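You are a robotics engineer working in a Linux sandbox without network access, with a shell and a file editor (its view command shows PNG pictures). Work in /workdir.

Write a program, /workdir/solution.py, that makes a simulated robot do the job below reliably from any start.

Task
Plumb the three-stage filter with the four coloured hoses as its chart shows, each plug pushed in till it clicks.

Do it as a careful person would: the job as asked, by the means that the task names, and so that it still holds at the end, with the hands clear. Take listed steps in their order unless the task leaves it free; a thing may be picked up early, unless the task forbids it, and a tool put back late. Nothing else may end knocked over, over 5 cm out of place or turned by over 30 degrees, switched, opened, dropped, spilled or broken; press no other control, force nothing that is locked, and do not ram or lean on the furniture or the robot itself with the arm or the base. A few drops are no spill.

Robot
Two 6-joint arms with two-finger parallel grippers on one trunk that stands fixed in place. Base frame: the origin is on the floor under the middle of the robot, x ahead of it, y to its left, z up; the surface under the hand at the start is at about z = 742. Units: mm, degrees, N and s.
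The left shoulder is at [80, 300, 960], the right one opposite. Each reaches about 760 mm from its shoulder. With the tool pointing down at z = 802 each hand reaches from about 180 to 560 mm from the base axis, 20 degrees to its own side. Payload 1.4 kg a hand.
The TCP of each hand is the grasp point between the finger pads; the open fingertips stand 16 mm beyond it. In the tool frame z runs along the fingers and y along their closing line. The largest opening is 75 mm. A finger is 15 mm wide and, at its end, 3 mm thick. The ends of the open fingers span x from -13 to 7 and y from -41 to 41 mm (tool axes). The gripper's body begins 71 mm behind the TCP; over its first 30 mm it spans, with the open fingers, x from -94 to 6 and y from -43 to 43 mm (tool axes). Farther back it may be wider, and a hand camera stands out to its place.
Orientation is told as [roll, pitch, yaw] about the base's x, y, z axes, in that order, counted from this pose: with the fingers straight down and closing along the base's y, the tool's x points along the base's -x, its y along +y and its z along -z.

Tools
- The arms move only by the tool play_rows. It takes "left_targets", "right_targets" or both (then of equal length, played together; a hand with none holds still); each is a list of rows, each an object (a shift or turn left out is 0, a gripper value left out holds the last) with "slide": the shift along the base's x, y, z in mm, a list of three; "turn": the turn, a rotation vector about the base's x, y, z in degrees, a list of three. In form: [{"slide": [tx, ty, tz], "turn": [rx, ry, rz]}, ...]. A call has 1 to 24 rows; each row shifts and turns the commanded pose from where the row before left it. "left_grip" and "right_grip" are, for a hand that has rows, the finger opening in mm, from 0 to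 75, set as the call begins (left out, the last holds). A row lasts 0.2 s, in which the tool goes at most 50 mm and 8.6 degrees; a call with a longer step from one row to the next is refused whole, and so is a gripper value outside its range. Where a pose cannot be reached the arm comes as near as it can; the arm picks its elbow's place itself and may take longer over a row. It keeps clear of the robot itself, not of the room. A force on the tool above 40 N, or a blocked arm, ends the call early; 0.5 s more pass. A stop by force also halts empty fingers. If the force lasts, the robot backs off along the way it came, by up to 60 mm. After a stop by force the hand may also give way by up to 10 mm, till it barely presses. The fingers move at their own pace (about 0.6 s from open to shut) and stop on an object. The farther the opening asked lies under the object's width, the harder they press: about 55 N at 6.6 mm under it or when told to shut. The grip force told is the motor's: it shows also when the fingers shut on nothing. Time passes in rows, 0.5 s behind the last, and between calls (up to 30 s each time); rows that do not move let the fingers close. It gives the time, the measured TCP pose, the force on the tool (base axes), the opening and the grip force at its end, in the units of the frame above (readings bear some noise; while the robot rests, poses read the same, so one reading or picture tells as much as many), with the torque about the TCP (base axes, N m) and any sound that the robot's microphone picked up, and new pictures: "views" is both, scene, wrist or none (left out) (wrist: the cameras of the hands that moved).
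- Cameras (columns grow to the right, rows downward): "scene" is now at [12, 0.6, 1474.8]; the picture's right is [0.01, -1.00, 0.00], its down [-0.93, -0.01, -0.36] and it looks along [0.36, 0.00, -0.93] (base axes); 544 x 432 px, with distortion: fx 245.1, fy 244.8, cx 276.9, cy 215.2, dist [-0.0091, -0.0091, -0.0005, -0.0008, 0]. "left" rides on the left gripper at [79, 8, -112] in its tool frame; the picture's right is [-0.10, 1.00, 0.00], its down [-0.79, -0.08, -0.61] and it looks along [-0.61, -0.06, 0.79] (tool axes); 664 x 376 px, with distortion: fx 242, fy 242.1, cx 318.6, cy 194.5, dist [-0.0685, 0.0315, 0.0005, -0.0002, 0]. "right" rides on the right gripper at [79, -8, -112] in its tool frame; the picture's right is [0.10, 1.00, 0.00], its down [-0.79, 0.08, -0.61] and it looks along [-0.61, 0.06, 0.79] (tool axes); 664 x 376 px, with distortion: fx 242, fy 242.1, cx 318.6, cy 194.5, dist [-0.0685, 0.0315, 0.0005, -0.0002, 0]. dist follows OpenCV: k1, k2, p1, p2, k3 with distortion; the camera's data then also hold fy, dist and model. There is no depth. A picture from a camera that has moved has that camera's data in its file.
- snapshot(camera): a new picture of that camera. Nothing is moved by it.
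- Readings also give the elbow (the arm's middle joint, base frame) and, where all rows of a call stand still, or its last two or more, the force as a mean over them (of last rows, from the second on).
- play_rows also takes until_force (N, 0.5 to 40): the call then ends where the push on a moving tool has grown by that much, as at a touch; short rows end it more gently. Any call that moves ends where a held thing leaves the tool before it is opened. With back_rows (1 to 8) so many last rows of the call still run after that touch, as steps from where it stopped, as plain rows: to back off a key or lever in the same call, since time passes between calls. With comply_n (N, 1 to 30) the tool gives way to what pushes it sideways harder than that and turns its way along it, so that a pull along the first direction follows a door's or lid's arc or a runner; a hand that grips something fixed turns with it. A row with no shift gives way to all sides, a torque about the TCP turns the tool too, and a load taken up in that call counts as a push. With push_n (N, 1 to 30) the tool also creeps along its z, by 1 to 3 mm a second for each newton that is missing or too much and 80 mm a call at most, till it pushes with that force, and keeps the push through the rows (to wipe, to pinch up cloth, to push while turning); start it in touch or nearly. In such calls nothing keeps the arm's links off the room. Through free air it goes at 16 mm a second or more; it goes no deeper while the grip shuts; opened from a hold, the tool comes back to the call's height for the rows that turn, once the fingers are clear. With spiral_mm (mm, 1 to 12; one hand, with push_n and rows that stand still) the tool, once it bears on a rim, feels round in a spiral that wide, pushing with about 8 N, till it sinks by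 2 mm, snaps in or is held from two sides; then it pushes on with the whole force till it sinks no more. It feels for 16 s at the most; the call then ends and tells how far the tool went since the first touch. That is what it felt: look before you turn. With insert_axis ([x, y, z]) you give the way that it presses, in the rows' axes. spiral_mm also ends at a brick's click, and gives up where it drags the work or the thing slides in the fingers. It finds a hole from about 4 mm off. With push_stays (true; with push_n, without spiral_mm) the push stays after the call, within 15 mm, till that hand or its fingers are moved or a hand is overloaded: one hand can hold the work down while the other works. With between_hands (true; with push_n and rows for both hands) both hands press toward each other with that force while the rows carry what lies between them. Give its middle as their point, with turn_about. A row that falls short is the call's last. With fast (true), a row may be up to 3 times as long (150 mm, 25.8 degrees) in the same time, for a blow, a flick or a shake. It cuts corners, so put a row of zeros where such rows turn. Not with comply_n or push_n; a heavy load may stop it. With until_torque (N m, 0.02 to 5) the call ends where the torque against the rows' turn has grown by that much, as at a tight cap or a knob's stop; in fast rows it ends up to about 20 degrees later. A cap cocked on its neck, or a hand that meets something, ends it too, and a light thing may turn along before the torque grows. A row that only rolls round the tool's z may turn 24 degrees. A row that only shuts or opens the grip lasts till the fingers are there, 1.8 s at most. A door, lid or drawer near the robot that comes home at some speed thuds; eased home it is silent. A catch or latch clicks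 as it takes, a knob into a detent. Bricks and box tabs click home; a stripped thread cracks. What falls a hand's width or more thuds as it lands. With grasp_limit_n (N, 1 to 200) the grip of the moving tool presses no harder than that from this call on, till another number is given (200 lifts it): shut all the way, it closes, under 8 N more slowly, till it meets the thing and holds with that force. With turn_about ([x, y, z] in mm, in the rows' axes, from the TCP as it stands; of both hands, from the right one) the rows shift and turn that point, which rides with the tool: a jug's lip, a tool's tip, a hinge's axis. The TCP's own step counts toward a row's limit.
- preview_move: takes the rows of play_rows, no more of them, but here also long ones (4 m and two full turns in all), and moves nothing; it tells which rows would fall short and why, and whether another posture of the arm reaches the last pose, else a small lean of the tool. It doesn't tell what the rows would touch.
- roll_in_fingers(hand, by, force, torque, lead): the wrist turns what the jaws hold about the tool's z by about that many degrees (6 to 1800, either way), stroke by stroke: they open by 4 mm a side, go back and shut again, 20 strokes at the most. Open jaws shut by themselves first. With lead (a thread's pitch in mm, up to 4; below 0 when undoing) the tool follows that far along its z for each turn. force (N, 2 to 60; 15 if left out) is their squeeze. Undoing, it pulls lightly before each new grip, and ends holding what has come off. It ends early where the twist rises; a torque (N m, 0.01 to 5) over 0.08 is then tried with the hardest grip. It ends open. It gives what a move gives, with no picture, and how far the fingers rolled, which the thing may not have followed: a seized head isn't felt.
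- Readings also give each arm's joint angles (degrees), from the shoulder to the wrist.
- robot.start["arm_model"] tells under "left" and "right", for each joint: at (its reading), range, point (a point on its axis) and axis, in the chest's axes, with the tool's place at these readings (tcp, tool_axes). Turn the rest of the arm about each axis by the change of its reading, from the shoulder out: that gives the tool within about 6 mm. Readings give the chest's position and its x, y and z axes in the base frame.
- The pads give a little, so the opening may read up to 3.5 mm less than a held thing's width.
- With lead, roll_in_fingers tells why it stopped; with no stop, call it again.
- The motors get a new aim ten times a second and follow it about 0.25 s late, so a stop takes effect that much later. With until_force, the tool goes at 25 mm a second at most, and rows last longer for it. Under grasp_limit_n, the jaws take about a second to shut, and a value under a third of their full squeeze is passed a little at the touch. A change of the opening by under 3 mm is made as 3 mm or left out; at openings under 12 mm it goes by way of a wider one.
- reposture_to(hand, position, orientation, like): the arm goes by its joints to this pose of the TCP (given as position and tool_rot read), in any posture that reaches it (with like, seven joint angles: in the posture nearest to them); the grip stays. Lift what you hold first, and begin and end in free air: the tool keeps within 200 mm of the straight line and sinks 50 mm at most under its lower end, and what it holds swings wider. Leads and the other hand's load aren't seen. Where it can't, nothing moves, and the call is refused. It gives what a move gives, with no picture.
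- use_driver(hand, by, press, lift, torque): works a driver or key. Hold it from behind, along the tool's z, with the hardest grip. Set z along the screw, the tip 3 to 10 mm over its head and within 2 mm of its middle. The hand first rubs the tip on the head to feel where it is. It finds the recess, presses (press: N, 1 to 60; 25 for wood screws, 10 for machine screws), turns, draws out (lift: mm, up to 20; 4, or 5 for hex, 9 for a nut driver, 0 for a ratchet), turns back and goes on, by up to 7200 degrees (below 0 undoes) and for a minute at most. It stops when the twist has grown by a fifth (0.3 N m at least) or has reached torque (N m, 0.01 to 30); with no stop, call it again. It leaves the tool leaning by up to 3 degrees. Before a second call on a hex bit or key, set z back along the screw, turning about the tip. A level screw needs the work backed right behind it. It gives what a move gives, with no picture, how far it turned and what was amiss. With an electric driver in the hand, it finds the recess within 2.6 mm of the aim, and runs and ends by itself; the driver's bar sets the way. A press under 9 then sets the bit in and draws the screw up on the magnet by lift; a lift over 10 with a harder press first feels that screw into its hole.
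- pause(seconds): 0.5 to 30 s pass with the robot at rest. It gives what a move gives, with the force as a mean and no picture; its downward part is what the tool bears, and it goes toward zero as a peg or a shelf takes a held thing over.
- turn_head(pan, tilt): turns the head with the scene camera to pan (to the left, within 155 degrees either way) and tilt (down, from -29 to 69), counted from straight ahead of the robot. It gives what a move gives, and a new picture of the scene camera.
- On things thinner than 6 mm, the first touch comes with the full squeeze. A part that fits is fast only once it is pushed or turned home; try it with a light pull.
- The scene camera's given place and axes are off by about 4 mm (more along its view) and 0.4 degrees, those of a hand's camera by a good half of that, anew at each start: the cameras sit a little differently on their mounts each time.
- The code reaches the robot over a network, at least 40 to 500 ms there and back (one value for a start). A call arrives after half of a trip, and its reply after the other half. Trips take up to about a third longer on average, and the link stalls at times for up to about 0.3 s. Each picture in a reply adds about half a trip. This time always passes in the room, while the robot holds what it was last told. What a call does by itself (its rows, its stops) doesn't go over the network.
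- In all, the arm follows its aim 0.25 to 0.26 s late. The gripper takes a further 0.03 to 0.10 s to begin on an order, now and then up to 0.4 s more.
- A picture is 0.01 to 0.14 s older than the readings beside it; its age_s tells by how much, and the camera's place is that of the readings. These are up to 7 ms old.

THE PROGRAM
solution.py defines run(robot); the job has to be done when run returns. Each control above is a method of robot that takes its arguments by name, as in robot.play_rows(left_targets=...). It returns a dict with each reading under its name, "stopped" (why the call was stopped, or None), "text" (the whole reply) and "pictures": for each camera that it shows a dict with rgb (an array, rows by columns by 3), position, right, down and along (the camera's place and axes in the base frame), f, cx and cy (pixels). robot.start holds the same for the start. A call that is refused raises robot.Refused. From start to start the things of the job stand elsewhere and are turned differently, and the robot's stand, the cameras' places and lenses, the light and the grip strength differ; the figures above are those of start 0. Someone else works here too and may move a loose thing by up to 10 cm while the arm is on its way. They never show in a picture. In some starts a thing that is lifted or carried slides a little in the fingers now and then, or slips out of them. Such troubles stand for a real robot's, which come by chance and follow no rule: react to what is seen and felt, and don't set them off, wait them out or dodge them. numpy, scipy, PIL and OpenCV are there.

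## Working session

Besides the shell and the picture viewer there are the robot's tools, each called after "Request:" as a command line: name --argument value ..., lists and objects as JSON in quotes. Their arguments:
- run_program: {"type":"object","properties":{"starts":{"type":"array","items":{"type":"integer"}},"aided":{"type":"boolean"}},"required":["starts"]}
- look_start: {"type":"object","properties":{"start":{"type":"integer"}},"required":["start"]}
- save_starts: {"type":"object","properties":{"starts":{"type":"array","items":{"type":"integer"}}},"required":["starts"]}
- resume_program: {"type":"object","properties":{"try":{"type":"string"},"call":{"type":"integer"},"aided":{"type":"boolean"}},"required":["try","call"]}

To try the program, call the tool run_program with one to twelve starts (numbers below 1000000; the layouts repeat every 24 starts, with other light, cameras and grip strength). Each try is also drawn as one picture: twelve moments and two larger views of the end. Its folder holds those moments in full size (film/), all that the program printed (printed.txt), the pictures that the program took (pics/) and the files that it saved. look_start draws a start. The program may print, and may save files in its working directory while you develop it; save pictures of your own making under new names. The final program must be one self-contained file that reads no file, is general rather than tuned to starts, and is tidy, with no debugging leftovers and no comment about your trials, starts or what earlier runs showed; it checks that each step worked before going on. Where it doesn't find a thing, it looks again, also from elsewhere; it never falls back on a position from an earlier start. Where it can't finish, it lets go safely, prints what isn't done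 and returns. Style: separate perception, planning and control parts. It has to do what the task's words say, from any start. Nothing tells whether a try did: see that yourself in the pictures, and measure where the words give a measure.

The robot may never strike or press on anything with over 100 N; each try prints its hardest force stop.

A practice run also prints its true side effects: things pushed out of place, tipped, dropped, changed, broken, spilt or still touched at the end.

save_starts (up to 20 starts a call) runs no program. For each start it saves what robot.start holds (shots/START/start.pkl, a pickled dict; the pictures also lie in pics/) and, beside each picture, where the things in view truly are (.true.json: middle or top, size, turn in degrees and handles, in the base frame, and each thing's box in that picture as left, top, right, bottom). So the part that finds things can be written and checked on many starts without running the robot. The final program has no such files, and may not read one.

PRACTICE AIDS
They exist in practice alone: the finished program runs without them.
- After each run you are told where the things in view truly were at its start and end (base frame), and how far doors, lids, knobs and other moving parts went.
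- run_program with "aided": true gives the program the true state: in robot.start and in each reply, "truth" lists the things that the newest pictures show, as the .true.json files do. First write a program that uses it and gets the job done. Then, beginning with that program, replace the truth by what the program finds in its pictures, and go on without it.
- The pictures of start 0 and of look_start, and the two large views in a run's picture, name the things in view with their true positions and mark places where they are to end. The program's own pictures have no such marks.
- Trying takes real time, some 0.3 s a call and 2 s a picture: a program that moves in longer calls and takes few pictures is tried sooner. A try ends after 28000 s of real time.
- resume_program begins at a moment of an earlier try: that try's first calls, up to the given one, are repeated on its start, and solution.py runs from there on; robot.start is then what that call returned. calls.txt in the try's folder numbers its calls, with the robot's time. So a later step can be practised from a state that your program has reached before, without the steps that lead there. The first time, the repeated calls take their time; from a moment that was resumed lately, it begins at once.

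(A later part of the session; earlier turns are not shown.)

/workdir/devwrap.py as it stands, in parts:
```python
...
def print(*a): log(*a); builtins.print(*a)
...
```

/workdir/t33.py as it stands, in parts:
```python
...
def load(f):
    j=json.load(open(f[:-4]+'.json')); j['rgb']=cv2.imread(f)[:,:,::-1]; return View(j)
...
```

Request:
run_program --starts '[2401,2402,2405,2406,2407,2414,2415,2417,2418,2420,2422,2423]'

```text
start 2401: the program ran to its end; ended at 703 s after 446 calls; force stops 0; side effects: none; picture: runs/025_start2401/film.png
truly, at the start (base frame, mm): red hose middle [303.0, -163.0, 746.0]; red hose plug middle [386.0, -107.0, 749.0], turned 106.0 degrees; red hose plug middle [406.0, -164.0, 749.0], turned 106.0 degrees; yellow hose middle [299.0, 89.0, 746.0]; yellow hose plug middle [398.0, 108.0, 749.0], turned 83.0 degrees; yellow hose plug middle [392.0, 48.0, 749.0], turned 84.0 degrees; green hose middle [261.0, -245.0, 746.0]; green hose plug middle [360.0, -225.0, 749.0], turned 85.0 degrees; green hose plug middle [356.0, -276.0, 749.0], turned 88.0 degrees; blue hose middle [307.0, -32.0, 746.0]; blue hose plug middle [405.0, -6.0, 749.0], turned 87.0 degrees; blue hose plug middle [402.0, -66.0, 749.0], turned 88.0 degrees; scaled disc middle [365.0, -475.0, 750.0], turned -90.0 degrees; long divider middle [615.0, 447.0, 771.0], turned 0.0 degrees; short divider middle [615.0, 481.0, 771.0], turned 0.0 degrees; short divider middle [615.0, 515.0, 771.0], turned 0.0 degrees
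truly, at the end (base frame, mm): red hose middle [371.0, 68.0, 858.0]; red hose plug middle [466.0, 100.0, 869.0], turned 89.0 degrees; red hose plug middle [466.0, 37.0, 869.0], turned 90.0 degrees; yellow hose middle [370.0, -38.0, 860.0]; yellow hose plug middle [466.0, -7.0, 870.0], turned 90.0 degrees; yellow hose plug middle [466.0, -68.0, 870.0], turned 90.0 degrees; green hose middle [371.0, -142.0, 858.0]; green hose plug middle [466.0, -112.0, 869.0], turned 90.0 degrees; green hose plug middle [466.0, -173.0, 870.0], turned 90.0 degrees; blue hose middle [370.0, -248.0, 857.0]; blue hose plug middle [466.0, -217.0, 869.0], turned 90.0 degrees; blue hose plug middle [466.0, -280.0, 869.0], turned 91.0 degrees; knurled nut middle [425.0, -605.0, 890.0], turned -90.0 degrees; spray guard middle [425.0, -605.0, 872.0], turned -90.0 degrees; black disc middle [425.0, -605.0, 868.0], turned -90.0 degrees; scaled disc middle [365.0, -475.0, 750.0], turned -90.0 degrees

start 2402: the program ran to its end; ended at 606 s after 374 calls; force stops 1, the hardest at 40 N; side effects: none; picture: runs/025_start2402/film.png
truly, at the start (base frame, mm): red hose middle [320.0, -53.0, 746.0]; red hose plug middle [415.0, -21.0, 749.0], turned 92.0 degrees; red hose plug middle [417.0, -81.0, 749.0], turned 92.0 degrees; yellow hose middle [291.0, 185.0, 746.0]; yellow hose plug middle [390.0, 205.0, 749.0], turned 84.0 degrees; yellow hose plug middle [384.0, 145.0, 749.0], turned 84.0 degrees; green hose middle [236.0, -143.0, 746.0]; green hose plug middle [335.0, -125.0, 749.0], turned 83.0 degrees; green hose plug middle [328.0, -184.0, 749.0], turned 83.0 degrees; blue hose middle [264.0, 43.0, 746.0]; blue hose plug middle [361.0, 73.0, 749.0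], turned 90.0 degrees; blue hose plug middle [361.0, 13.0, 749.0], turned 90.0 degrees; scaled disc middle [365.0, -375.0, 750.0], turned -90.0 degrees; knurled nut middle [425.0, -505.0, 890.0], turned -90.0 degrees; spray guard middle [425.0, -505.0, 872.0], turned -90.0 degrees; black disc middle [425.0, -505.0, 868.0], turned -90.0 degrees
truly, at the end (base frame, mm): red hose middle [371.0, 168.0, 859.0]; red hose plug middle [466.0, 200.0, 870.0], turned 90.0 degrees; red hose plug middle [466.0, 137.0, 869.0], turned 90.0 degrees; yellow hose middle [370.0, 61.0, 860.0]; yellow hose plug middle [466.0, 93.0, 870.0], turned 91.0 degrees; yellow hose plug middle [466.0, 32.0, 870.0], turned 90.0 degrees; green hose middle [370.0, -43.0, 859.0]; green hose plug middle [466.0, -12.0, 870.0], turned 90.0 degrees; green hose plug middle [466.0, -73.0, 870.0], turned 90.0 degrees; blue hose middle [370.0, -148.0, 859.0]; blue hose plug middle [466.0, -117.0, 869.0], turned 90.0 degrees; blue hose plug middle [466.0, -180.0, 870.0], turned 90.0 degrees; knurled nut middle [425.0, -505.0, 890.0], turned -90.0 degrees; spray guard middle [425.0, -505.0, 872.0], turned -90.0 degrees; black disc middle [425.0, -505.0, 868.0], turned -90.0 degrees; scrap tray middle [335.0, -650.0, 756.0], turned -90.0 degrees

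start 2405: the program ran to its end; ended at 545 s after 347 calls; force stops 0; side effects: none; picture: runs/025_start2405/film.png
truly, at the start (base frame, mm): red hose middle [333.0, 0.0, 746.0]; red hose plug middle [429.0, 37.0, 749.0], turned 95.0 degrees; red hose plug middle [429.0, -22.0, 749.0], turned 96.0 degrees; yellow hose middle [324.0, 220.0, 746.0]; yellow hose plug middle [422.0, 249.0, 749.0], turned 89.0 degrees; yellow hose plug middle [420.0, 189.0, 749.0], turned 89.0 degrees; green hose middle [260.0, -74.0, 746.0]; green hose plug middle [344.0, -117.0, 749.0], turned 47.0 degrees; green hose plug middle [337.0, -134.0, 749.0], turned 67.0 degrees; blue hose middle [263.0, 120.0, 746.0]; blue hose plug middle [364.0, 116.0, 749.0], turned 71.0 degrees; blue hose plug middle [345.0, 60.0, 749.0], turned 71.0 degrees; scaled disc middle [365.0, -325.0, 750.0], turned -90.0 degrees; knurled nut middle [425.0, -455.0, 890.0], turned -90.0 degrees; spray guard middle [425.0, -455.0, 872.0], turned -90.0 degrees; black disc middle [425.0, -455.0, 868.0], turned -90.0 degrees
truly, at the end (base frame, mm): red hose middle [370.0, 218.0, 857.0]; red hose plug middle [466.0, 250.0, 869.0], turned 89.0 degrees; red hose plug middle [466.0, 187.0, 869.0], turned 90.0 degrees; yellow hose middle [370.0, 111.0, 859.0]; yellow hose plug middle [466.0, 143.0, 870.0], turned 91.0 degrees; yellow hose plug middle [466.0, 82.0, 870.0], turned 90.0 degrees; green hose middle [370.0, 8.0, 858.0]; green hose plug middle [466.0, 38.0, 869.0], turned 90.0 degrees; green hose plug middle [465.0, -23.0, 869.0], turned 91.0 degrees; blue hose middle [371.0, -99.0, 857.0]; blue hose plug middle [466.0, -67.0, 869.0], turned 90.0 degrees; blue hose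 plug middle [466.0, -130.0, 869.0], turned 91.0 degrees; knurled nut middle [425.0, -455.0, 890.0], turned -90.0 degrees; spray guard middle [425.0, -455.0, 872.0], turned -90.0 degrees; black disc middle [425.0, -455.0, 868.0], turned -90.0 degrees; scrap tray middle [335.0, -600.0, 756.0], turned -90.0 degrees

start 2406: the program ran to its end; ended at 695 s after 370 calls; force stops 1, the hardest at 40 N; side effects: none; picture: runs/025_start2406/film.png
truly, at the start (base frame, mm): red hose middle [265.0, -3.0, 746.0]; red hose plug middle [366.0, 4.0, 749.0], turned 76.0 degrees; red hose plug middle [352.0, -55.0, 749.0], turned 77.0 degrees; yellow hose middle [254.0, 181.0, 747.0]; yellow hose plug middle [340.0, 228.0, 751.0], turned -45.0 degrees; yellow hose plug middle [317.0, 255.0, 751.0], turned -57.0 degrees; green hose middle [312.0, -156.0, 746.0]; green hose plug middle [409.0, -127.0, 749.0], turned 89.0 degrees; green hose plug middle [409.0, -187.0, 749.0], turned 89.0 degrees; blue hose middle [310.0, 107.0, 746.0]; blue hose plug middle [407.0, 103.0, 749.0], turned 71.0 degrees; blue hose plug middle [400.0, 66.0, 749.0], turned 81.0 degrees; scaled disc middle [365.0, -375.0, 750.0], turned -90.0 degrees; knurled nut middle [425.0, -505.0, 890.0], turned -90.0 degrees; spray guard middle [425.0, -505.0, 872.0], turned -90.0 degrees; black disc middle [425.0, -505.0, 868.0], turned -90.0 degrees
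truly, at the end (base frame, mm): red hose middle [371.0, 169.0, 858.0]; red hose plug middle [466.0, 200.0, 869.0], turned 89.0 degrees; red hose plug middle [466.0, 137.0, 870.0], turned 90.0 degrees; yellow hose middle [370.0, 63.0, 866.0]; yellow hose plug middle [466.0, 32.0, 870.0], turned -90.0 degrees; yellow hose plug middle [466.0, 93.0, 870.0], turned -90.0 degrees; green hose middle [370.0, -42.0, 859.0]; green hose plug middle [466.0, -12.0, 870.0], turned 90.0 degrees; green hose plug middle [466.0, -73.0, 869.0], turned 90.0 degrees; blue hose middle [370.0, -148.0, 860.0]; blue hose plug middle [466.0, -117.0, 869.0], turned 90.0 degrees; blue hose plug middle [466.0, -180.0, 870.0], turned 90.0 degrees; knurled nut middle [425.0, -505.0, 890.0], turned -90.0 degrees; spray guard middle [425.0, -505.0, 872.0], turned -90.0 degrees; black disc middle [425.0, -505.0, 868.0], turned -90.0 degrees; scrap tray middle [335.0, -650.0, 756.0], turned -90.0 degrees

start 2407: the program ran to its end; ended at 713 s after 389 calls; force stops 1, the hardest at 40 N; side effects: none; picture: runs/025_start2407/film.png
truly, at the start (base frame, mm): red hose middle [288.0, -67.0, 746.0]; red hose plug middle [389.0, -73.0, 749.0], turned 69.0 degrees; red hose plug middle [368.0, -129.0, 749.0], turned 69.0 degrees; yellow hose middle [237.0, 117.0, 746.0]; yellow hose plug middle [326.0, 167.0, 749.0], turned 102.0 degrees; yellow hose plug middle [338.0, 108.0, 749.0], turned 102.0 degrees; green hose middle [324.0, -187.0, 746.0]; green hose plug middle [425.0, -178.0, 749.0], turned 78.0 degrees; green hose plug middle [412.0, -236.0, 749.0], turned 78.0 degrees; blue hose middle [299.0, 37.0, 746.0]; blue hose plug middle [400.0, 42.0, 749.0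], turned 75.0 degrees; blue hose plug middle [385.0, -16.0, 749.0], turned 76.0 degrees; scaled disc middle [365.0, -425.0, 750.0], turned -90.0 degrees; spray guard middle [425.0, -555.0, 872.0], turned -90.0 degrees; short divider middle [615.0, 463.0, 771.0], turned 0.0 degrees; long divider middle [615.0, 497.0, 771.0], turned 0.0 degrees
truly, at the end (base frame, mm): red hose middle [371.0, 118.0, 859.0]; red hose plug middle [466.0, 150.0, 870.0], turned 89.0 degrees; red hose plug middle [466.0, 87.0, 870.0], turned 90.0 degrees; yellow hose middle [370.0, 11.0, 860.0]; yellow hose plug middle [466.0, 43.0, 870.0], turned 91.0 degrees; yellow hose plug middle [466.0, -18.0, 870.0], turned 90.0 degrees; green hose middle [370.0, -93.0, 860.0]; green hose plug middle [466.0, -62.0, 870.0], turned 90.0 degrees; green hose plug middle [466.0, -123.0, 869.0], turned 90.0 degrees; blue hose middle [370.0, -198.0, 857.0]; blue hose plug middle [466.0, -167.0, 869.0], turned 90.0 degrees; blue hose plug middle [465.0, -230.0, 869.0], turned 91.0 degrees; knurled nut middle [425.0, -555.0, 890.0], turned -90.0 degrees; spray guard middle [425.0, -555.0, 872.0], turned -90.0 degrees; black disc middle [425.0, -555.0, 868.0], turned -90.0 degrees; scaled disc middle [365.0, -425.0, 750.0], turned -90.0 degrees

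start 2414: the program ran to its end; ended at 694 s after 407 calls; force stops 2, the hardest at 40 N; side effects: none; picture: runs/025_start2414/film.png
truly, at the start (base frame, mm): red hose middle [283.0, -50.0, 746.0]; red hose plug middle [371.0, 0.0, 749.0], turned 102.0 degrees; red hose plug middle [384.0, -59.0, 749.0], turned 102.0 degrees; yellow hose middle [304.0, 203.0, 746.0]; yellow hose plug middle [405.0, 201.0, 749.0], turned 71.0 degrees; yellow hose plug middle [386.0, 144.0, 749.0], turned 71.0 degrees; green hose middle [321.0, -158.0, 746.0]; green hose plug middle [418.0, -130.0, 749.0], turned 89.0 degrees; green hose plug middle [417.0, -190.0, 749.0], turned 89.0 degrees; blue hose middle [333.0, 66.0, 746.0]; blue hose plug middle [428.0, 103.0, 749.0], turned 94.0 degrees; blue hose plug middle [432.0, 43.0, 749.0], turned 94.0 degrees; scaled disc middle [365.0, -375.0, 750.0], turned -90.0 degrees; knurled nut middle [425.0, -505.0, 890.0], turned -90.0 degrees; spray guard middle [425.0, -505.0, 872.0], turned -90.0 degrees; black disc middle [425.0, -505.0, 868.0], turned -90.0 degrees
truly, at the end (base frame, mm): red hose middle [371.0, 167.0, 858.0]; red hose plug middle [466.0, 200.0, 870.0], turned 90.0 degrees; red hose plug middle [466.0, 137.0, 869.0], turned 90.0 degrees; yellow hose middle [370.0, 62.0, 859.0]; yellow hose plug middle [466.0, 93.0, 870.0], turned 90.0 degrees; yellow hose plug middle [466.0, 32.0, 869.0], turned 90.0 degrees; green hose middle [370.0, -43.0, 861.0]; green hose plug middle [466.0, -12.0, 870.0], turned 91.0 degrees; green hose plug middle [466.0, -73.0, 870.0], turned 90.0 degrees; blue hose middle [370.0, -149.0, 859.0]; blue hose plug middle [466.0, -117.0, 869.0], turned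 90.0 degrees; blue hose plug middle [466.0, -180.0, 870.0], turned 91.0 degrees; knurled nut middle [425.0, -505.0, 890.0], turned -90.0 degrees; spray guard middle [425.0, -505.0, 872.0], turned -90.0 degrees; black disc middle [425.0, -505.0, 868.0], turned -90.0 degrees; scrap tray middle [335.0, -650.0, 756.0], turned -90.0 degrees

start 2415: the program ran to its end; ended at 721 s after 371 calls; force stops 3, the hardest at 40 N; side effects: none; picture: runs/025_start2415/film.png
truly, at the start (base frame, mm): red hose middle [306.0, -98.0, 746.0]; red hose plug middle [401.0, -62.0, 749.0], turned 94.0 degrees; red hose plug middle [404.0, -122.0, 749.0], turned 94.0 degrees; yellow hose middle [246.0, 139.0, 746.0]; yellow hose plug middle [347.0, 148.0, 749.0], turned 78.0 degrees; yellow hose plug middle [334.0, 90.0, 749.0], turned 78.0 degrees; green hose middle [286.0, -200.0, 746.0]; green hose plug middle [379.0, -161.0, 749.0], turned 96.0 degrees; green hose plug middle [385.0, -220.0, 749.0], turned 96.0 degrees; blue hose middle [278.0, 33.0, 746.0]; blue hose plug middle [379.0, 41.0, 749.0], turned 77.0 degrees; blue hose plug middle [366.0, -17.0, 749.0], turned 77.0 degrees; scaled disc middle [365.0, -425.0, 750.0], turned -90.0 degrees; spray guard middle [425.0, -555.0, 872.0], turned -90.0 degrees; short divider middle [615.0, 463.0, 771.0], turned 0.0 degrees; long divider middle [615.0, 497.0, 771.0], turned 0.0 degrees
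truly, at the end (base frame, mm): red hose middle [371.0, 118.0, 859.0]; red hose plug middle [466.0, 150.0, 870.0], turned 90.0 degrees; red hose plug middle [466.0, 87.0, 869.0], turned 90.0 degrees; yellow hose middle [370.0, 12.0, 860.0]; yellow hose plug middle [466.0, 43.0, 870.0], turned 90.0 degrees; yellow hose plug middle [466.0, -18.0, 869.0], turned 90.0 degrees; green hose middle [370.0, -93.0, 859.0]; green hose plug middle [466.0, -62.0, 870.0], turned 90.0 degrees; green hose plug middle [466.0, -123.0, 870.0], turned 90.0 degrees; blue hose middle [371.0, -197.0, 858.0]; blue hose plug middle [466.0, -167.0, 869.0], turned 90.0 degrees; blue hose plug middle [466.0, -230.0, 869.0], turned 90.0 degrees; knurled nut middle [425.0, -555.0, 890.0], turned -90.0 degrees; spray guard middle [425.0, -555.0, 872.0], turned -90.0 degrees; black disc middle [425.0, -555.0, 868.0], turned -90.0 degrees; scaled disc middle [365.0, -425.0, 750.0], turned -90.0 degrees

start 2417: the program ran to its end; ended at 619 s after 394 calls; force stops 2, the hardest at 44 N; side effects: none; picture: runs/025_start2417/film.png
truly, at the start (base frame, mm): red hose middle [301.0, 72.0, 746.0]; red hose plug middle [402.0, 77.0, 749.0], turned 76.0 degrees; red hose plug middle [387.0, 19.0, 749.0], turned 76.0 degrees; yellow hose middle [294.0, 264.0, 746.0]; yellow hose plug middle [379.0, 318.0, 749.0], turned 105.0 degrees; yellow hose plug middle [395.0, 260.0, 749.0], turned 105.0 degrees; green hose middle [310.0, -57.0, 746.0]; green hose plug middle [409.0, -37.0, 749.0], turned 84.0 degrees; green hose plug middle [403.0, -97.0, 749.0], turned 84.0 degrees; blue hose middle [289.0, 166.0, 746.0]; blue hose plug middle [382.0, 205.0, 749.0], turned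 95.0 degrees; blue hose plug middle [388.0, 145.0, 749.0], turned 95.0 degrees; knurled nut middle [425.0, -405.0, 890.0], turned -90.0 degrees; spray guard middle [425.0, -405.0, 872.0], turned -90.0 degrees; black disc middle [425.0, -405.0, 868.0], turned -90.0 degrees; scaled disc middle [365.0, -275.0, 750.0], turned -90.0 degrees
truly, at the end (base frame, mm): red hose middle [371.0, 268.0, 859.0]; red hose plug middle [466.0, 300.0, 870.0], turned 90.0 degrees; red hose plug middle [466.0, 237.0, 869.0], turned 90.0 degrees; yellow hose middle [370.0, 162.0, 860.0]; yellow hose plug middle [466.0, 193.0, 870.0], turned 90.0 degrees; yellow hose plug middle [466.0, 132.0, 869.0], turned 90.0 degrees; green hose middle [370.0, 57.0, 859.0]; green hose plug middle [466.0, 88.0, 870.0], turned 90.0 degrees; green hose plug middle [466.0, 27.0, 869.0], turned 90.0 degrees; blue hose middle [371.0, -48.0, 858.0]; blue hose plug middle [466.0, -17.0, 869.0], turned 90.0 degrees; blue hose plug middle [466.0, -80.0, 870.0], turned 90.0 degrees; knurled nut middle [425.0, -405.0, 890.0], turned -90.0 degrees; spray guard middle [425.0, -405.0, 872.0], turned -90.0 degrees; black disc middle [425.0, -405.0, 868.0], turned -90.0 degrees; scrap tray middle [335.0, -550.0, 756.0], turned -90.0 degrees
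Trying again: a finger came down on something.

start 2418: the program ran to its end; ended at 644 s after 425 calls; force stops 1, the hardest at 40 N; side effects: none; picture: runs/025_start2418/film.png
truly, at the start (base frame, mm): red hose middle [280.0, -28.0, 746.0]; red hose plug middle [381.0, -21.0, 749.0], turned 76.0 degrees; red hose plug middle [367.0, -80.0, 749.0], turned 76.0 degrees; yellow hose middle [320.0, 249.0, 746.0]; yellow hose plug middle [421.0, 251.0, 749.0], turned 74.0 degrees; yellow hose plug middle [405.0, 194.0, 749.0], turned 74.0 degrees; green hose middle [295.0, -198.0, 746.0]; green hose plug middle [374.0, -134.0, 749.0], turned 112.0 degrees; green hose plug middle [396.0, -190.0, 749.0], turned 112.0 degrees; blue hose middle [283.0, 54.0, 746.0]; blue hose plug middle [376.0, 93.0, 749.0], turned 96.0 degrees; blue hose plug middle [382.0, 34.0, 749.0], turned 96.0 degrees; scaled disc middle [365.0, -375.0, 750.0], turned -90.0 degrees; knurled nut middle [425.0, -505.0, 890.0], turned -90.0 degrees; spray guard middle [425.0, -505.0, 872.0], turned -90.0 degrees; black disc middle [425.0, -505.0, 868.0], turned -90.0 degrees
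truly, at the end (base frame, mm): red hose middle [371.0, 168.0, 859.0]; red hose plug middle [466.0, 200.0, 870.0], turned 90.0 degrees; red hose plug middle [466.0, 137.0, 870.0], turned 90.0 degrees; yellow hose middle [370.0, 62.0, 860.0]; yellow hose plug middle [466.0, 93.0, 870.0], turned 90.0 degrees; yellow hose plug middle [466.0, 32.0, 869.0], turned 90.0 degrees; green hose middle [370.0, -43.0, 859.0]; green hose plug middle [466.0, -12.0, 870.0], turned 91.0 degrees; green hose plug middle [466.0, -73.0, 869.0], turned 90.0 degrees; blue hose middle [371.0, -148.0, 858.0]; blue hose plug middle [466.0, -117.0, 869.0], turned 90.0 degrees; blue hose plug middle [466.0, -180.0, 869.0], turned 90.0 degrees; knurled nut middle [425.0, -505.0, 890.0], turned -90.0 degrees; spray guard middle [425.0, -505.0, 872.0], turned -90.0 degrees; black disc middle [425.0, -505.0, 868.0], turned -90.0 degrees; scaled disc middle [365.0, -375.0, 750.0], turned -90.0 degrees

start 2420: the program ran to its end; ended at 650 s after 409 calls; force stops 0; side effects: none; picture: runs/025_start2420/film.png
truly, at the start (base frame, mm): red hose middle [276.0, -73.0, 746.0]; red hose plug middle [377.0, -81.0, 749.0], turned 68.0 degrees; red hose plug middle [355.0, -137.0, 749.0], turned 68.0 degrees; yellow hose middle [319.0, 219.0, 745.0]; yellow hose plug middle [418.0, 199.0, 750.0], turned 61.0 degrees; yellow hose plug middle [390.0, 147.0, 749.0], turned 61.0 degrees; green hose middle [321.0, -210.0, 746.0]; green hose plug middle [422.0, -216.0, 749.0], turned 69.0 degrees; green hose plug middle [401.0, -273.0, 749.0], turned 69.0 degrees; blue hose middle [282.0, 39.0, 746.0]; blue hose plug middle [382.0, 24.0, 749.0], turned 64.0 degrees;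 blue hose plug middle [356.0, -30.0, 749.0], turned 64.0 degrees; scaled disc middle [365.0, -425.0, 750.0], turned -90.0 degrees; spray guard middle [425.0, -555.0, 872.0], turned -90.0 degrees; short divider middle [615.0, 463.0, 771.0], turned 0.0 degrees; long divider middle [615.0, 497.0, 771.0], turned 0.0 degrees
truly, at the end (base frame, mm): red hose middle [371.0, 118.0, 859.0]; red hose plug middle [466.0, 150.0, 870.0], turned 90.0 degrees; red hose plug middle [466.0, 87.0, 870.0], turned 90.0 degrees; yellow hose middle [370.0, 11.0, 860.0]; yellow hose plug middle [466.0, 43.0, 870.0], turned 91.0 degrees; yellow hose plug middle [466.0, -18.0, 869.0], turned 90.0 degrees; green hose middle [370.0, -93.0, 859.0]; green hose plug middle [466.0, -62.0, 870.0], turned 91.0 degrees; green hose plug middle [466.0, -123.0, 870.0], turned 90.0 degrees; blue hose middle [370.0, -199.0, 859.0]; blue hose plug middle [466.0, -167.0, 870.0], turned 90.0 degrees; blue hose plug middle [466.0, -230.0, 870.0], turned 90.0 degrees; knurled nut middle [425.0, -555.0, 890.0], turned -90.0 degrees; spray guard middle [425.0, -555.0, 872.0], turned -90.0 degrees; black disc middle [425.0, -555.0, 868.0], turned -90.0 degrees; scaled disc middle [365.0, -425.0, 750.0], turned -90.0 degrees

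start 2422: the program ran to its end; ended at 719 s after 370 calls; force stops 0; side effects: none; picture: runs/025_start2422/film.png
truly, at the start (base frame, mm): red hose middle [268.0, -78.0, 746.0]; red hose plug middle [355.0, -26.0, 749.0], turned 104.0 degrees; red hose plug middle [369.0, -84.0, 749.0], turned 104.0 degrees; yellow hose middle [285.0, 135.0, 746.0]; yellow hose plug middle [356.0, 207.0, 749.0], turned 118.0 degrees; yellow hose plug middle [384.0, 154.0, 749.0], turned 118.0 degrees; green hose middle [325.0, -179.0, 746.0]; green hose plug middle [418.0, -138.0, 749.0], turned 96.0 degrees; green hose plug middle [424.0, -198.0, 749.0], turned 96.0 degrees; blue hose middle [307.0, 41.0, 746.0]; blue hose plug middle [397.0, 87.0, 749.0], turned 100.0 degrees; blue hose plug middle [407.0, 28.0, 749.0], turned 100.0 degrees; scaled disc middle [365.0, -375.0, 750.0], turned -90.0 degrees; knurled nut middle [425.0, -505.0, 890.0], turned -90.0 degrees; spray guard middle [425.0, -505.0, 872.0], turned -90.0 degrees; black disc middle [425.0, -505.0, 868.0], turned -90.0 degrees
truly, at the end (base frame, mm): red hose middle [371.0, 168.0, 858.0]; red hose plug middle [466.0, 200.0, 869.0], turned 90.0 degrees; red hose plug middle [466.0, 137.0, 869.0], turned 90.0 degrees; yellow hose middle [370.0, 61.0, 860.0]; yellow hose plug middle [466.0, 93.0, 870.0], turned 90.0 degrees; yellow hose plug middle [466.0, 32.0, 870.0], turned 90.0 degrees; green hose middle [370.0, -43.0, 861.0]; green hose plug middle [466.0, -12.0, 870.0], turned 90.0 degrees; green hose plug middle [466.0, -73.0, 870.0], turned 90.0 degrees; blue hose middle [371.0, -147.0, 858.0]; blue hose plug middle [466.0, -117.0, 869.0], turned 90.0 degrees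; blue hose plug middle [466.0, -180.0, 869.0], turned 90.0 degrees; knurled nut middle [425.0, -505.0, 890.0], turned -90.0 degrees; spray guard middle [425.0, -505.0, 872.0], turned -90.0 degrees; black disc middle [425.0, -505.0, 868.0], turned -90.0 degrees; scrap tray middle [335.0, -650.0, 756.0], turned -90.0 degrees

start 2423: the program ran to its end; ended at 633 s after 397 calls; force stops 1, the hardest at 40 N; side effects: none; picture: runs/025_start2423/film.png
truly, at the start (base frame, mm): red hose middle [329.0, 37.0, 746.0]; red hose plug middle [424.0, 72.0, 749.0], turned 93.0 degrees; red hose plug middle [428.0, 12.0, 749.0], turned 93.0 degrees; yellow hose middle [323.0, 273.0, 746.0]; yellow hose plug middle [398.0, 340.0, 749.0], turned 114.0 degrees; yellow hose plug middle [423.0, 286.0, 749.0], turned 114.0 degrees; green hose middle [279.0, -122.0, 746.0]; green hose plug middle [364.0, -67.0, 749.0], turned 106.0 degrees; green hose plug middle [380.0, -125.0, 749.0], turned 106.0 degrees; blue hose middle [281.0, 143.0, 746.0]; blue hose plug middle [375.0, 181.0, 749.0], turned 94.0 degrees; blue hose plug middle [379.0, 121.0, 749.0], turned 94.0 degrees; knurled nut middle [425.0, -405.0, 890.0], turned -90.0 degrees; spray guard middle [425.0, -405.0, 872.0], turned -90.0 degrees; black disc middle [425.0, -405.0, 868.0], turned -90.0 degrees; scaled disc middle [365.0, -275.0, 750.0], turned -90.0 degrees
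truly, at the end (base frame, mm): red hose middle [370.0, 267.0, 857.0]; red hose plug middle [466.0, 300.0, 869.0], turned 90.0 degrees; red hose plug middle [466.0, 237.0, 869.0], turned 90.0 degrees; yellow hose middle [370.0, 161.0, 860.0]; yellow hose plug middle [466.0, 193.0, 870.0], turned 91.0 degrees; yellow hose plug middle [466.0, 132.0, 869.0], turned 90.0 degrees; green hose middle [370.0, 57.0, 860.0]; green hose plug middle [466.0, 88.0, 870.0], turned 91.0 degrees; green hose plug middle [466.0, 27.0, 869.0], turned 91.0 degrees; blue hose middle [371.0, -48.0, 859.0]; blue hose plug middle [466.0, -17.0, 869.0], turned 90.0 degrees; blue hose plug middle [466.0, -80.0, 870.0], turned 90.0 degrees; knurled nut middle [425.0, -405.0, 890.0], turned -90.0 degrees; spray guard middle [425.0, -405.0, 872.0], turned -90.0 degrees; black disc middle [425.0, -405.0, 868.0], turned -90.0 degrees; scrap tray middle [335.0, -550.0, 756.0], turned -90.0 degrees
```

```bash
cd /workdir && md5sum solution.py keep/final_02.py runs/025_start2423/solution.py && python - <<'E'
import glob,os,re,cv2,json,numpy as np
def listing(d):
    snaps=[l.split() for l in open(d+'/calls.txt') if 'snapshot' in l or 'turn_head' in l]
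    fs=sorted((f for f in glob.glob(d+'/pics/*.png') if '/000_' not in f),key=lambda f:int(os.path.basename(f).split('_')[0]))
    return [(int(s[0]),f) for s,f in zip(snaps,fs)]
for d in('runs/024_start2410','runs/025_start2417'):
    L=listing(d); z=[json.load(open(f[:-4]+'.json'))['position'][2] for n,f in L]
    print(d,' '.join(f"{n}{os.path.basename(f).split('_')[1][0]}{zz:.0f}" for (n,f),zz in zip(L,z) if zz<900 or 'scene' in f))
T=[]
for d in sorted(glob.glob('runs/02[45]_*'),key=lambda d:d[-4:]):
    f=sorted(glob.glob(d+'/film/*'))
    if not T: print([os.path.basename(x) for x in f])
    T.append(d)
E
```

```text
87ad633d3d3d9fc989132122481a30fd  solution.py
87ad633d3d3d9fc989132122481a30fd  keep/final_02.py
87ad633d3d3d9fc989132122481a30fd  runs/025_start2423/solution.py
runs/024_start2410 3s1492 4s1492 15l833 20l850 24l862 29s1492 39l830 44l850 47l862 52s1492 63r837 68r852 71r867 76s1492 87r837 92r846 125r895 153s1492 164r844 169r855 200l898 258s1492 268l831 273l838 332l896 339s1492 345l889 350l892 374s1492 380l841 385l850 418l895 420l896
runs/025_start2417 3s1486 4s1486 14l838 19l858 23l868 28s1486 39r833 41r843 46r848 49r862 54s1486 64l834 69l851 107r892 141s1486 151l838 156l860 191s1486 235s1486 245l834 250l849 281l896 283l891 316s1486 322l840 327l856 359l896 361l897
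['00_0s.png', '01_22s.png', '02_54s.png', '03_80s.png', '04_109s.png', '05_157s.png', '06_214s.png', '07_294s.png', '08_406s.png', '09_465s.png', '10_548s.png', '11_622s.png']
```

```bash
cd /workdir && md5sum solution.py keep/final_02.py && python lint.py; wc -l solution.py; ls runs | tail -30; cat mos.py
```

```text
87ad633d3d3d9fc989132122481a30fd  solution.py
87ad633d3d3d9fc989132122481a30fd  keep/final_02.py
attributes never read set()
undefined set()
long [] triple blank 0 []
1851 solution.py
023_start1022
023_start1023
023_start20
023_start21
023_start22
023_start23
024_start2400
024_start2403
024_start2404
024_start2408
024_start2409
024_start2410
024_start2411
024_start2412
024_start2413
024_start2416
024_start2419
024_start2421
025_start2401
025_start2402
025_start2405
025_start2406
025_start2407
025_start2414
025_start2415
025_start2417
025_start2418
025_start2420
025_start2422
025_start2423
import sys,cv2,numpy as np,glob
d=sys.argv[1]; out=[]
for n in sys.argv[2:]:
    f=glob.glob(f'{d}/pics/{int(n.rstrip("lrs")):03d}_{n[-1] if n[-1] in "lrs" else "[lr]"}*.png')[0]
    a=cv2.imread(f)
    a=a[::-1,::-1].copy() if 'scene' not in f else cv2.resize(a[70:258,106:438],(664,376),interpolation=cv2.INTER_CUBIC)
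    cv2.putText(a,n,(5,370),0,.7,(0,255,255),2); out.append(a)
if len(out)%2: out.append(out[0]*0)
cv2.imwrite('/workdir/v/a.png',np.vstack([np.hstack(out[i:i+2]) for i in range(0,len(out),2)]))
```

```bash
cd /workdir && for d in runs/024_* runs/025_*; do echo "== $d"; ls $d | tr '\n' ' '; echo; cat $d/printed.txt | head -8; done 2>&1 | head -150
```

```text
== runs/024_start2400
calls.txt film film.png pics printed.txt solution.py 
== runs/024_start2403
calls.txt film film.png pics printed.txt solution.py 
== runs/024_start2404
calls.txt film film.png pics printed.txt solution.py 
== runs/024_start2408
calls.txt film film.png pics printed.txt solution.py 
== runs/024_start2409
calls.txt film film.png pics printed.txt solution.py 
== runs/024_start2410
calls.txt film film.png pics printed.txt solution.py 
Trying again: a finger came down on something.
== runs/024_start2411
calls.txt film film.png pics printed.txt solution.py 
== runs/024_start2412
calls.txt film film.png pics printed.txt solution.py 
== runs/024_start2413
calls.txt film film.png pics printed.txt solution.py 
== runs/024_start2416
calls.txt film film.png pics printed.txt solution.py 
== runs/024_start2419
calls.txt film film.png pics printed.txt solution.py 
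== runs/024_start2421
calls.txt film film.png pics printed.txt solution.py 
== runs/025_start2401
calls.txt film film.png pics printed.txt solution.py 
== runs/025_start2402
calls.txt film film.png pics printed.txt solution.py 
== runs/025_start2405
calls.txt film film.png pics printed.txt solution.py 
== runs/025_start2406
calls.txt film film.png pics printed.txt solution.py 
== runs/025_start2407
calls.txt film film.png pics printed.txt solution.py 
== runs/025_start2414
calls.txt film film.png pics printed.txt solution.py 
== runs/025_start2415
calls.txt film film.png pics printed.txt solution.py 
== runs/025_start2417
calls.txt film film.png pics printed.txt solution.py 
Trying again: a finger came down on something.
== runs/025_start2418
calls.txt film film.png pics printed.txt solution.py 
== runs/025_start2420
calls.txt film film.png pics printed.txt solution.py 
== runs/025_start2422
calls.txt film film.png pics printed.txt solution.py 
== runs/025_start2423
calls.txt film film.png pics printed.txt solution.py 
```

```bash
cd /workdir && ls runs/024_start2400/film; python - <<'E'
import glob,cv2,numpy as np
ds=sorted(glob.glob('runs/02[45]_start*'),key=lambda s:s[-4:])
for d in ds[:1]:
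    for f in sorted(glob.glob(d+'/film/*')):
        a=cv2.imread(f)
        print(f,None if a is None else a.shape)
E
for d in runs/024_* runs/025_*; do md5sum $d/solution.py; done | awk '{print $1}' | sort | uniq -c; grep -n "came down on" -B25 -A10 solution.py | head -120
```

```text
00_0s.png
01_22s.png
02_54s.png
03_80s.png
04_109s.png
05_157s.png
06_214s.png
07_294s.png
08_406s.png
09_465s.png
10_548s.png
11_622s.png
runs/024_start2400/film/00_0s.png (400, 640, 3)
runs/024_start2400/film/01_22s.png (400, 640, 3)
runs/024_start2400/film/02_54s.png (400, 640, 3)
runs/024_start2400/film/03_80s.png (400, 640, 3)
runs/024_start2400/film/04_109s.png (400, 640, 3)
runs/024_start2400/film/05_157s.png (400, 640, 3)
runs/024_start2400/film/06_214s.png (400, 640, 3)
runs/024_start2400/film/07_294s.png (400, 640, 3)
runs/024_start2400/film/08_406s.png (400, 640, 3)
runs/024_start2400/film/09_465s.png (400, 640, 3)
runs/024_start2400/film/10_548s.png (400, 640, 3)
runs/024_start2400/film/11_622s.png (400, 640, 3)
     24 87ad633d3d3d9fc989132122481a30fd
1334-            raise Setback('the plug is no longer where it was seen')
1335-        if view.located:
1336-            both = refine_plug([survey, view], colour, found[0])
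1337-            if both.score > 0.65 and both.lowest() > TABLE_Z - 4.5:
1338-                return both
1339-        return found[0]
1340-
1341-    def pick(self, colour, plug, grasp, survey):
1342-        arm = self.arm
1343-        pose, raised = grasp.pose(plug)
1344-        self.go(self.overhead(), pose.moved(Z * (OVER_LOOPS - pose.p[2])), grip=grasp.opening)
1345-        self.go(pose.moved(Z * (HOVER + 25)), pace=2 * CAREFUL)
1346-        run_up = arm.run_up(pose, -Z, 20)
1347-        for _ in range(3):
1348-            arm.come_to(pose.moved(Z * HOVER), run_up, CAREFUL)
1349-            plug = self.find_again(colour, plug, survey)
1350-            while grasp.lean > 5 and arm.meets_robot(grasp.pose(plug)[0]):
1351-                grasp = grasp._replace(lean=grasp.lean - 2)
1352-            pose, raised = grasp.pose(plug)
1353-            if np.linalg.norm(arm.pose.p - pose.p - Z * HOVER) < 6:
1354-                break
1355-        low = pose.moved(-Z * min(raised, 2.5))
1356-        arm.come_to(low, run_up)
1357-        short = arm.pose.p[2] - low.p[2]
1358-        if arm.stopped or short > 9:
1359:            raise Setback('a finger came down on something')
1360-        arm.move(arm.pose.moved(Z * (max(short, 0) + 2.5)), pace=SLOW)
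1361-        seen = plug.carried(arm.pose.inverse())
1362-        arm.grip(0)
1363-        self.colour, self.held = colour, Plug(seen.centre * (1, 0, 1), seen.direction * (1, 0, 1))
1364-        self.check_hold()
1365-        self.go(arm.pose.moved(Z * 45), pace=CAREFUL)
1366-        self.see_held()
1367-
1368-    def holds(self):
1369-        return HOLD_GAP[0] < self.arm.gap < HOLD_GAP[1]
```

```bash
cd /workdir && python - <<'E'
import glob,cv2,numpy as np
ds=sorted(glob.glob('runs/02[45]_start*'),key=lambda s:s[-4:])
for k in range(4):
    out=[]
    for d in ds[6*k:6*k+6]:
        a=cv2.imread(sorted(glob.glob(d+'/film/*'))[-1])
        cv2.putText(a,d[-4:],(5,390),0,.8,(0,255,255),2); out.append(a)
    cv2.imwrite(f'v/end{k}.png',np.vstack([np.hstack(out[i:i+2]) for i in range(0,6,2)]))
E
```

```text
(no output)
```

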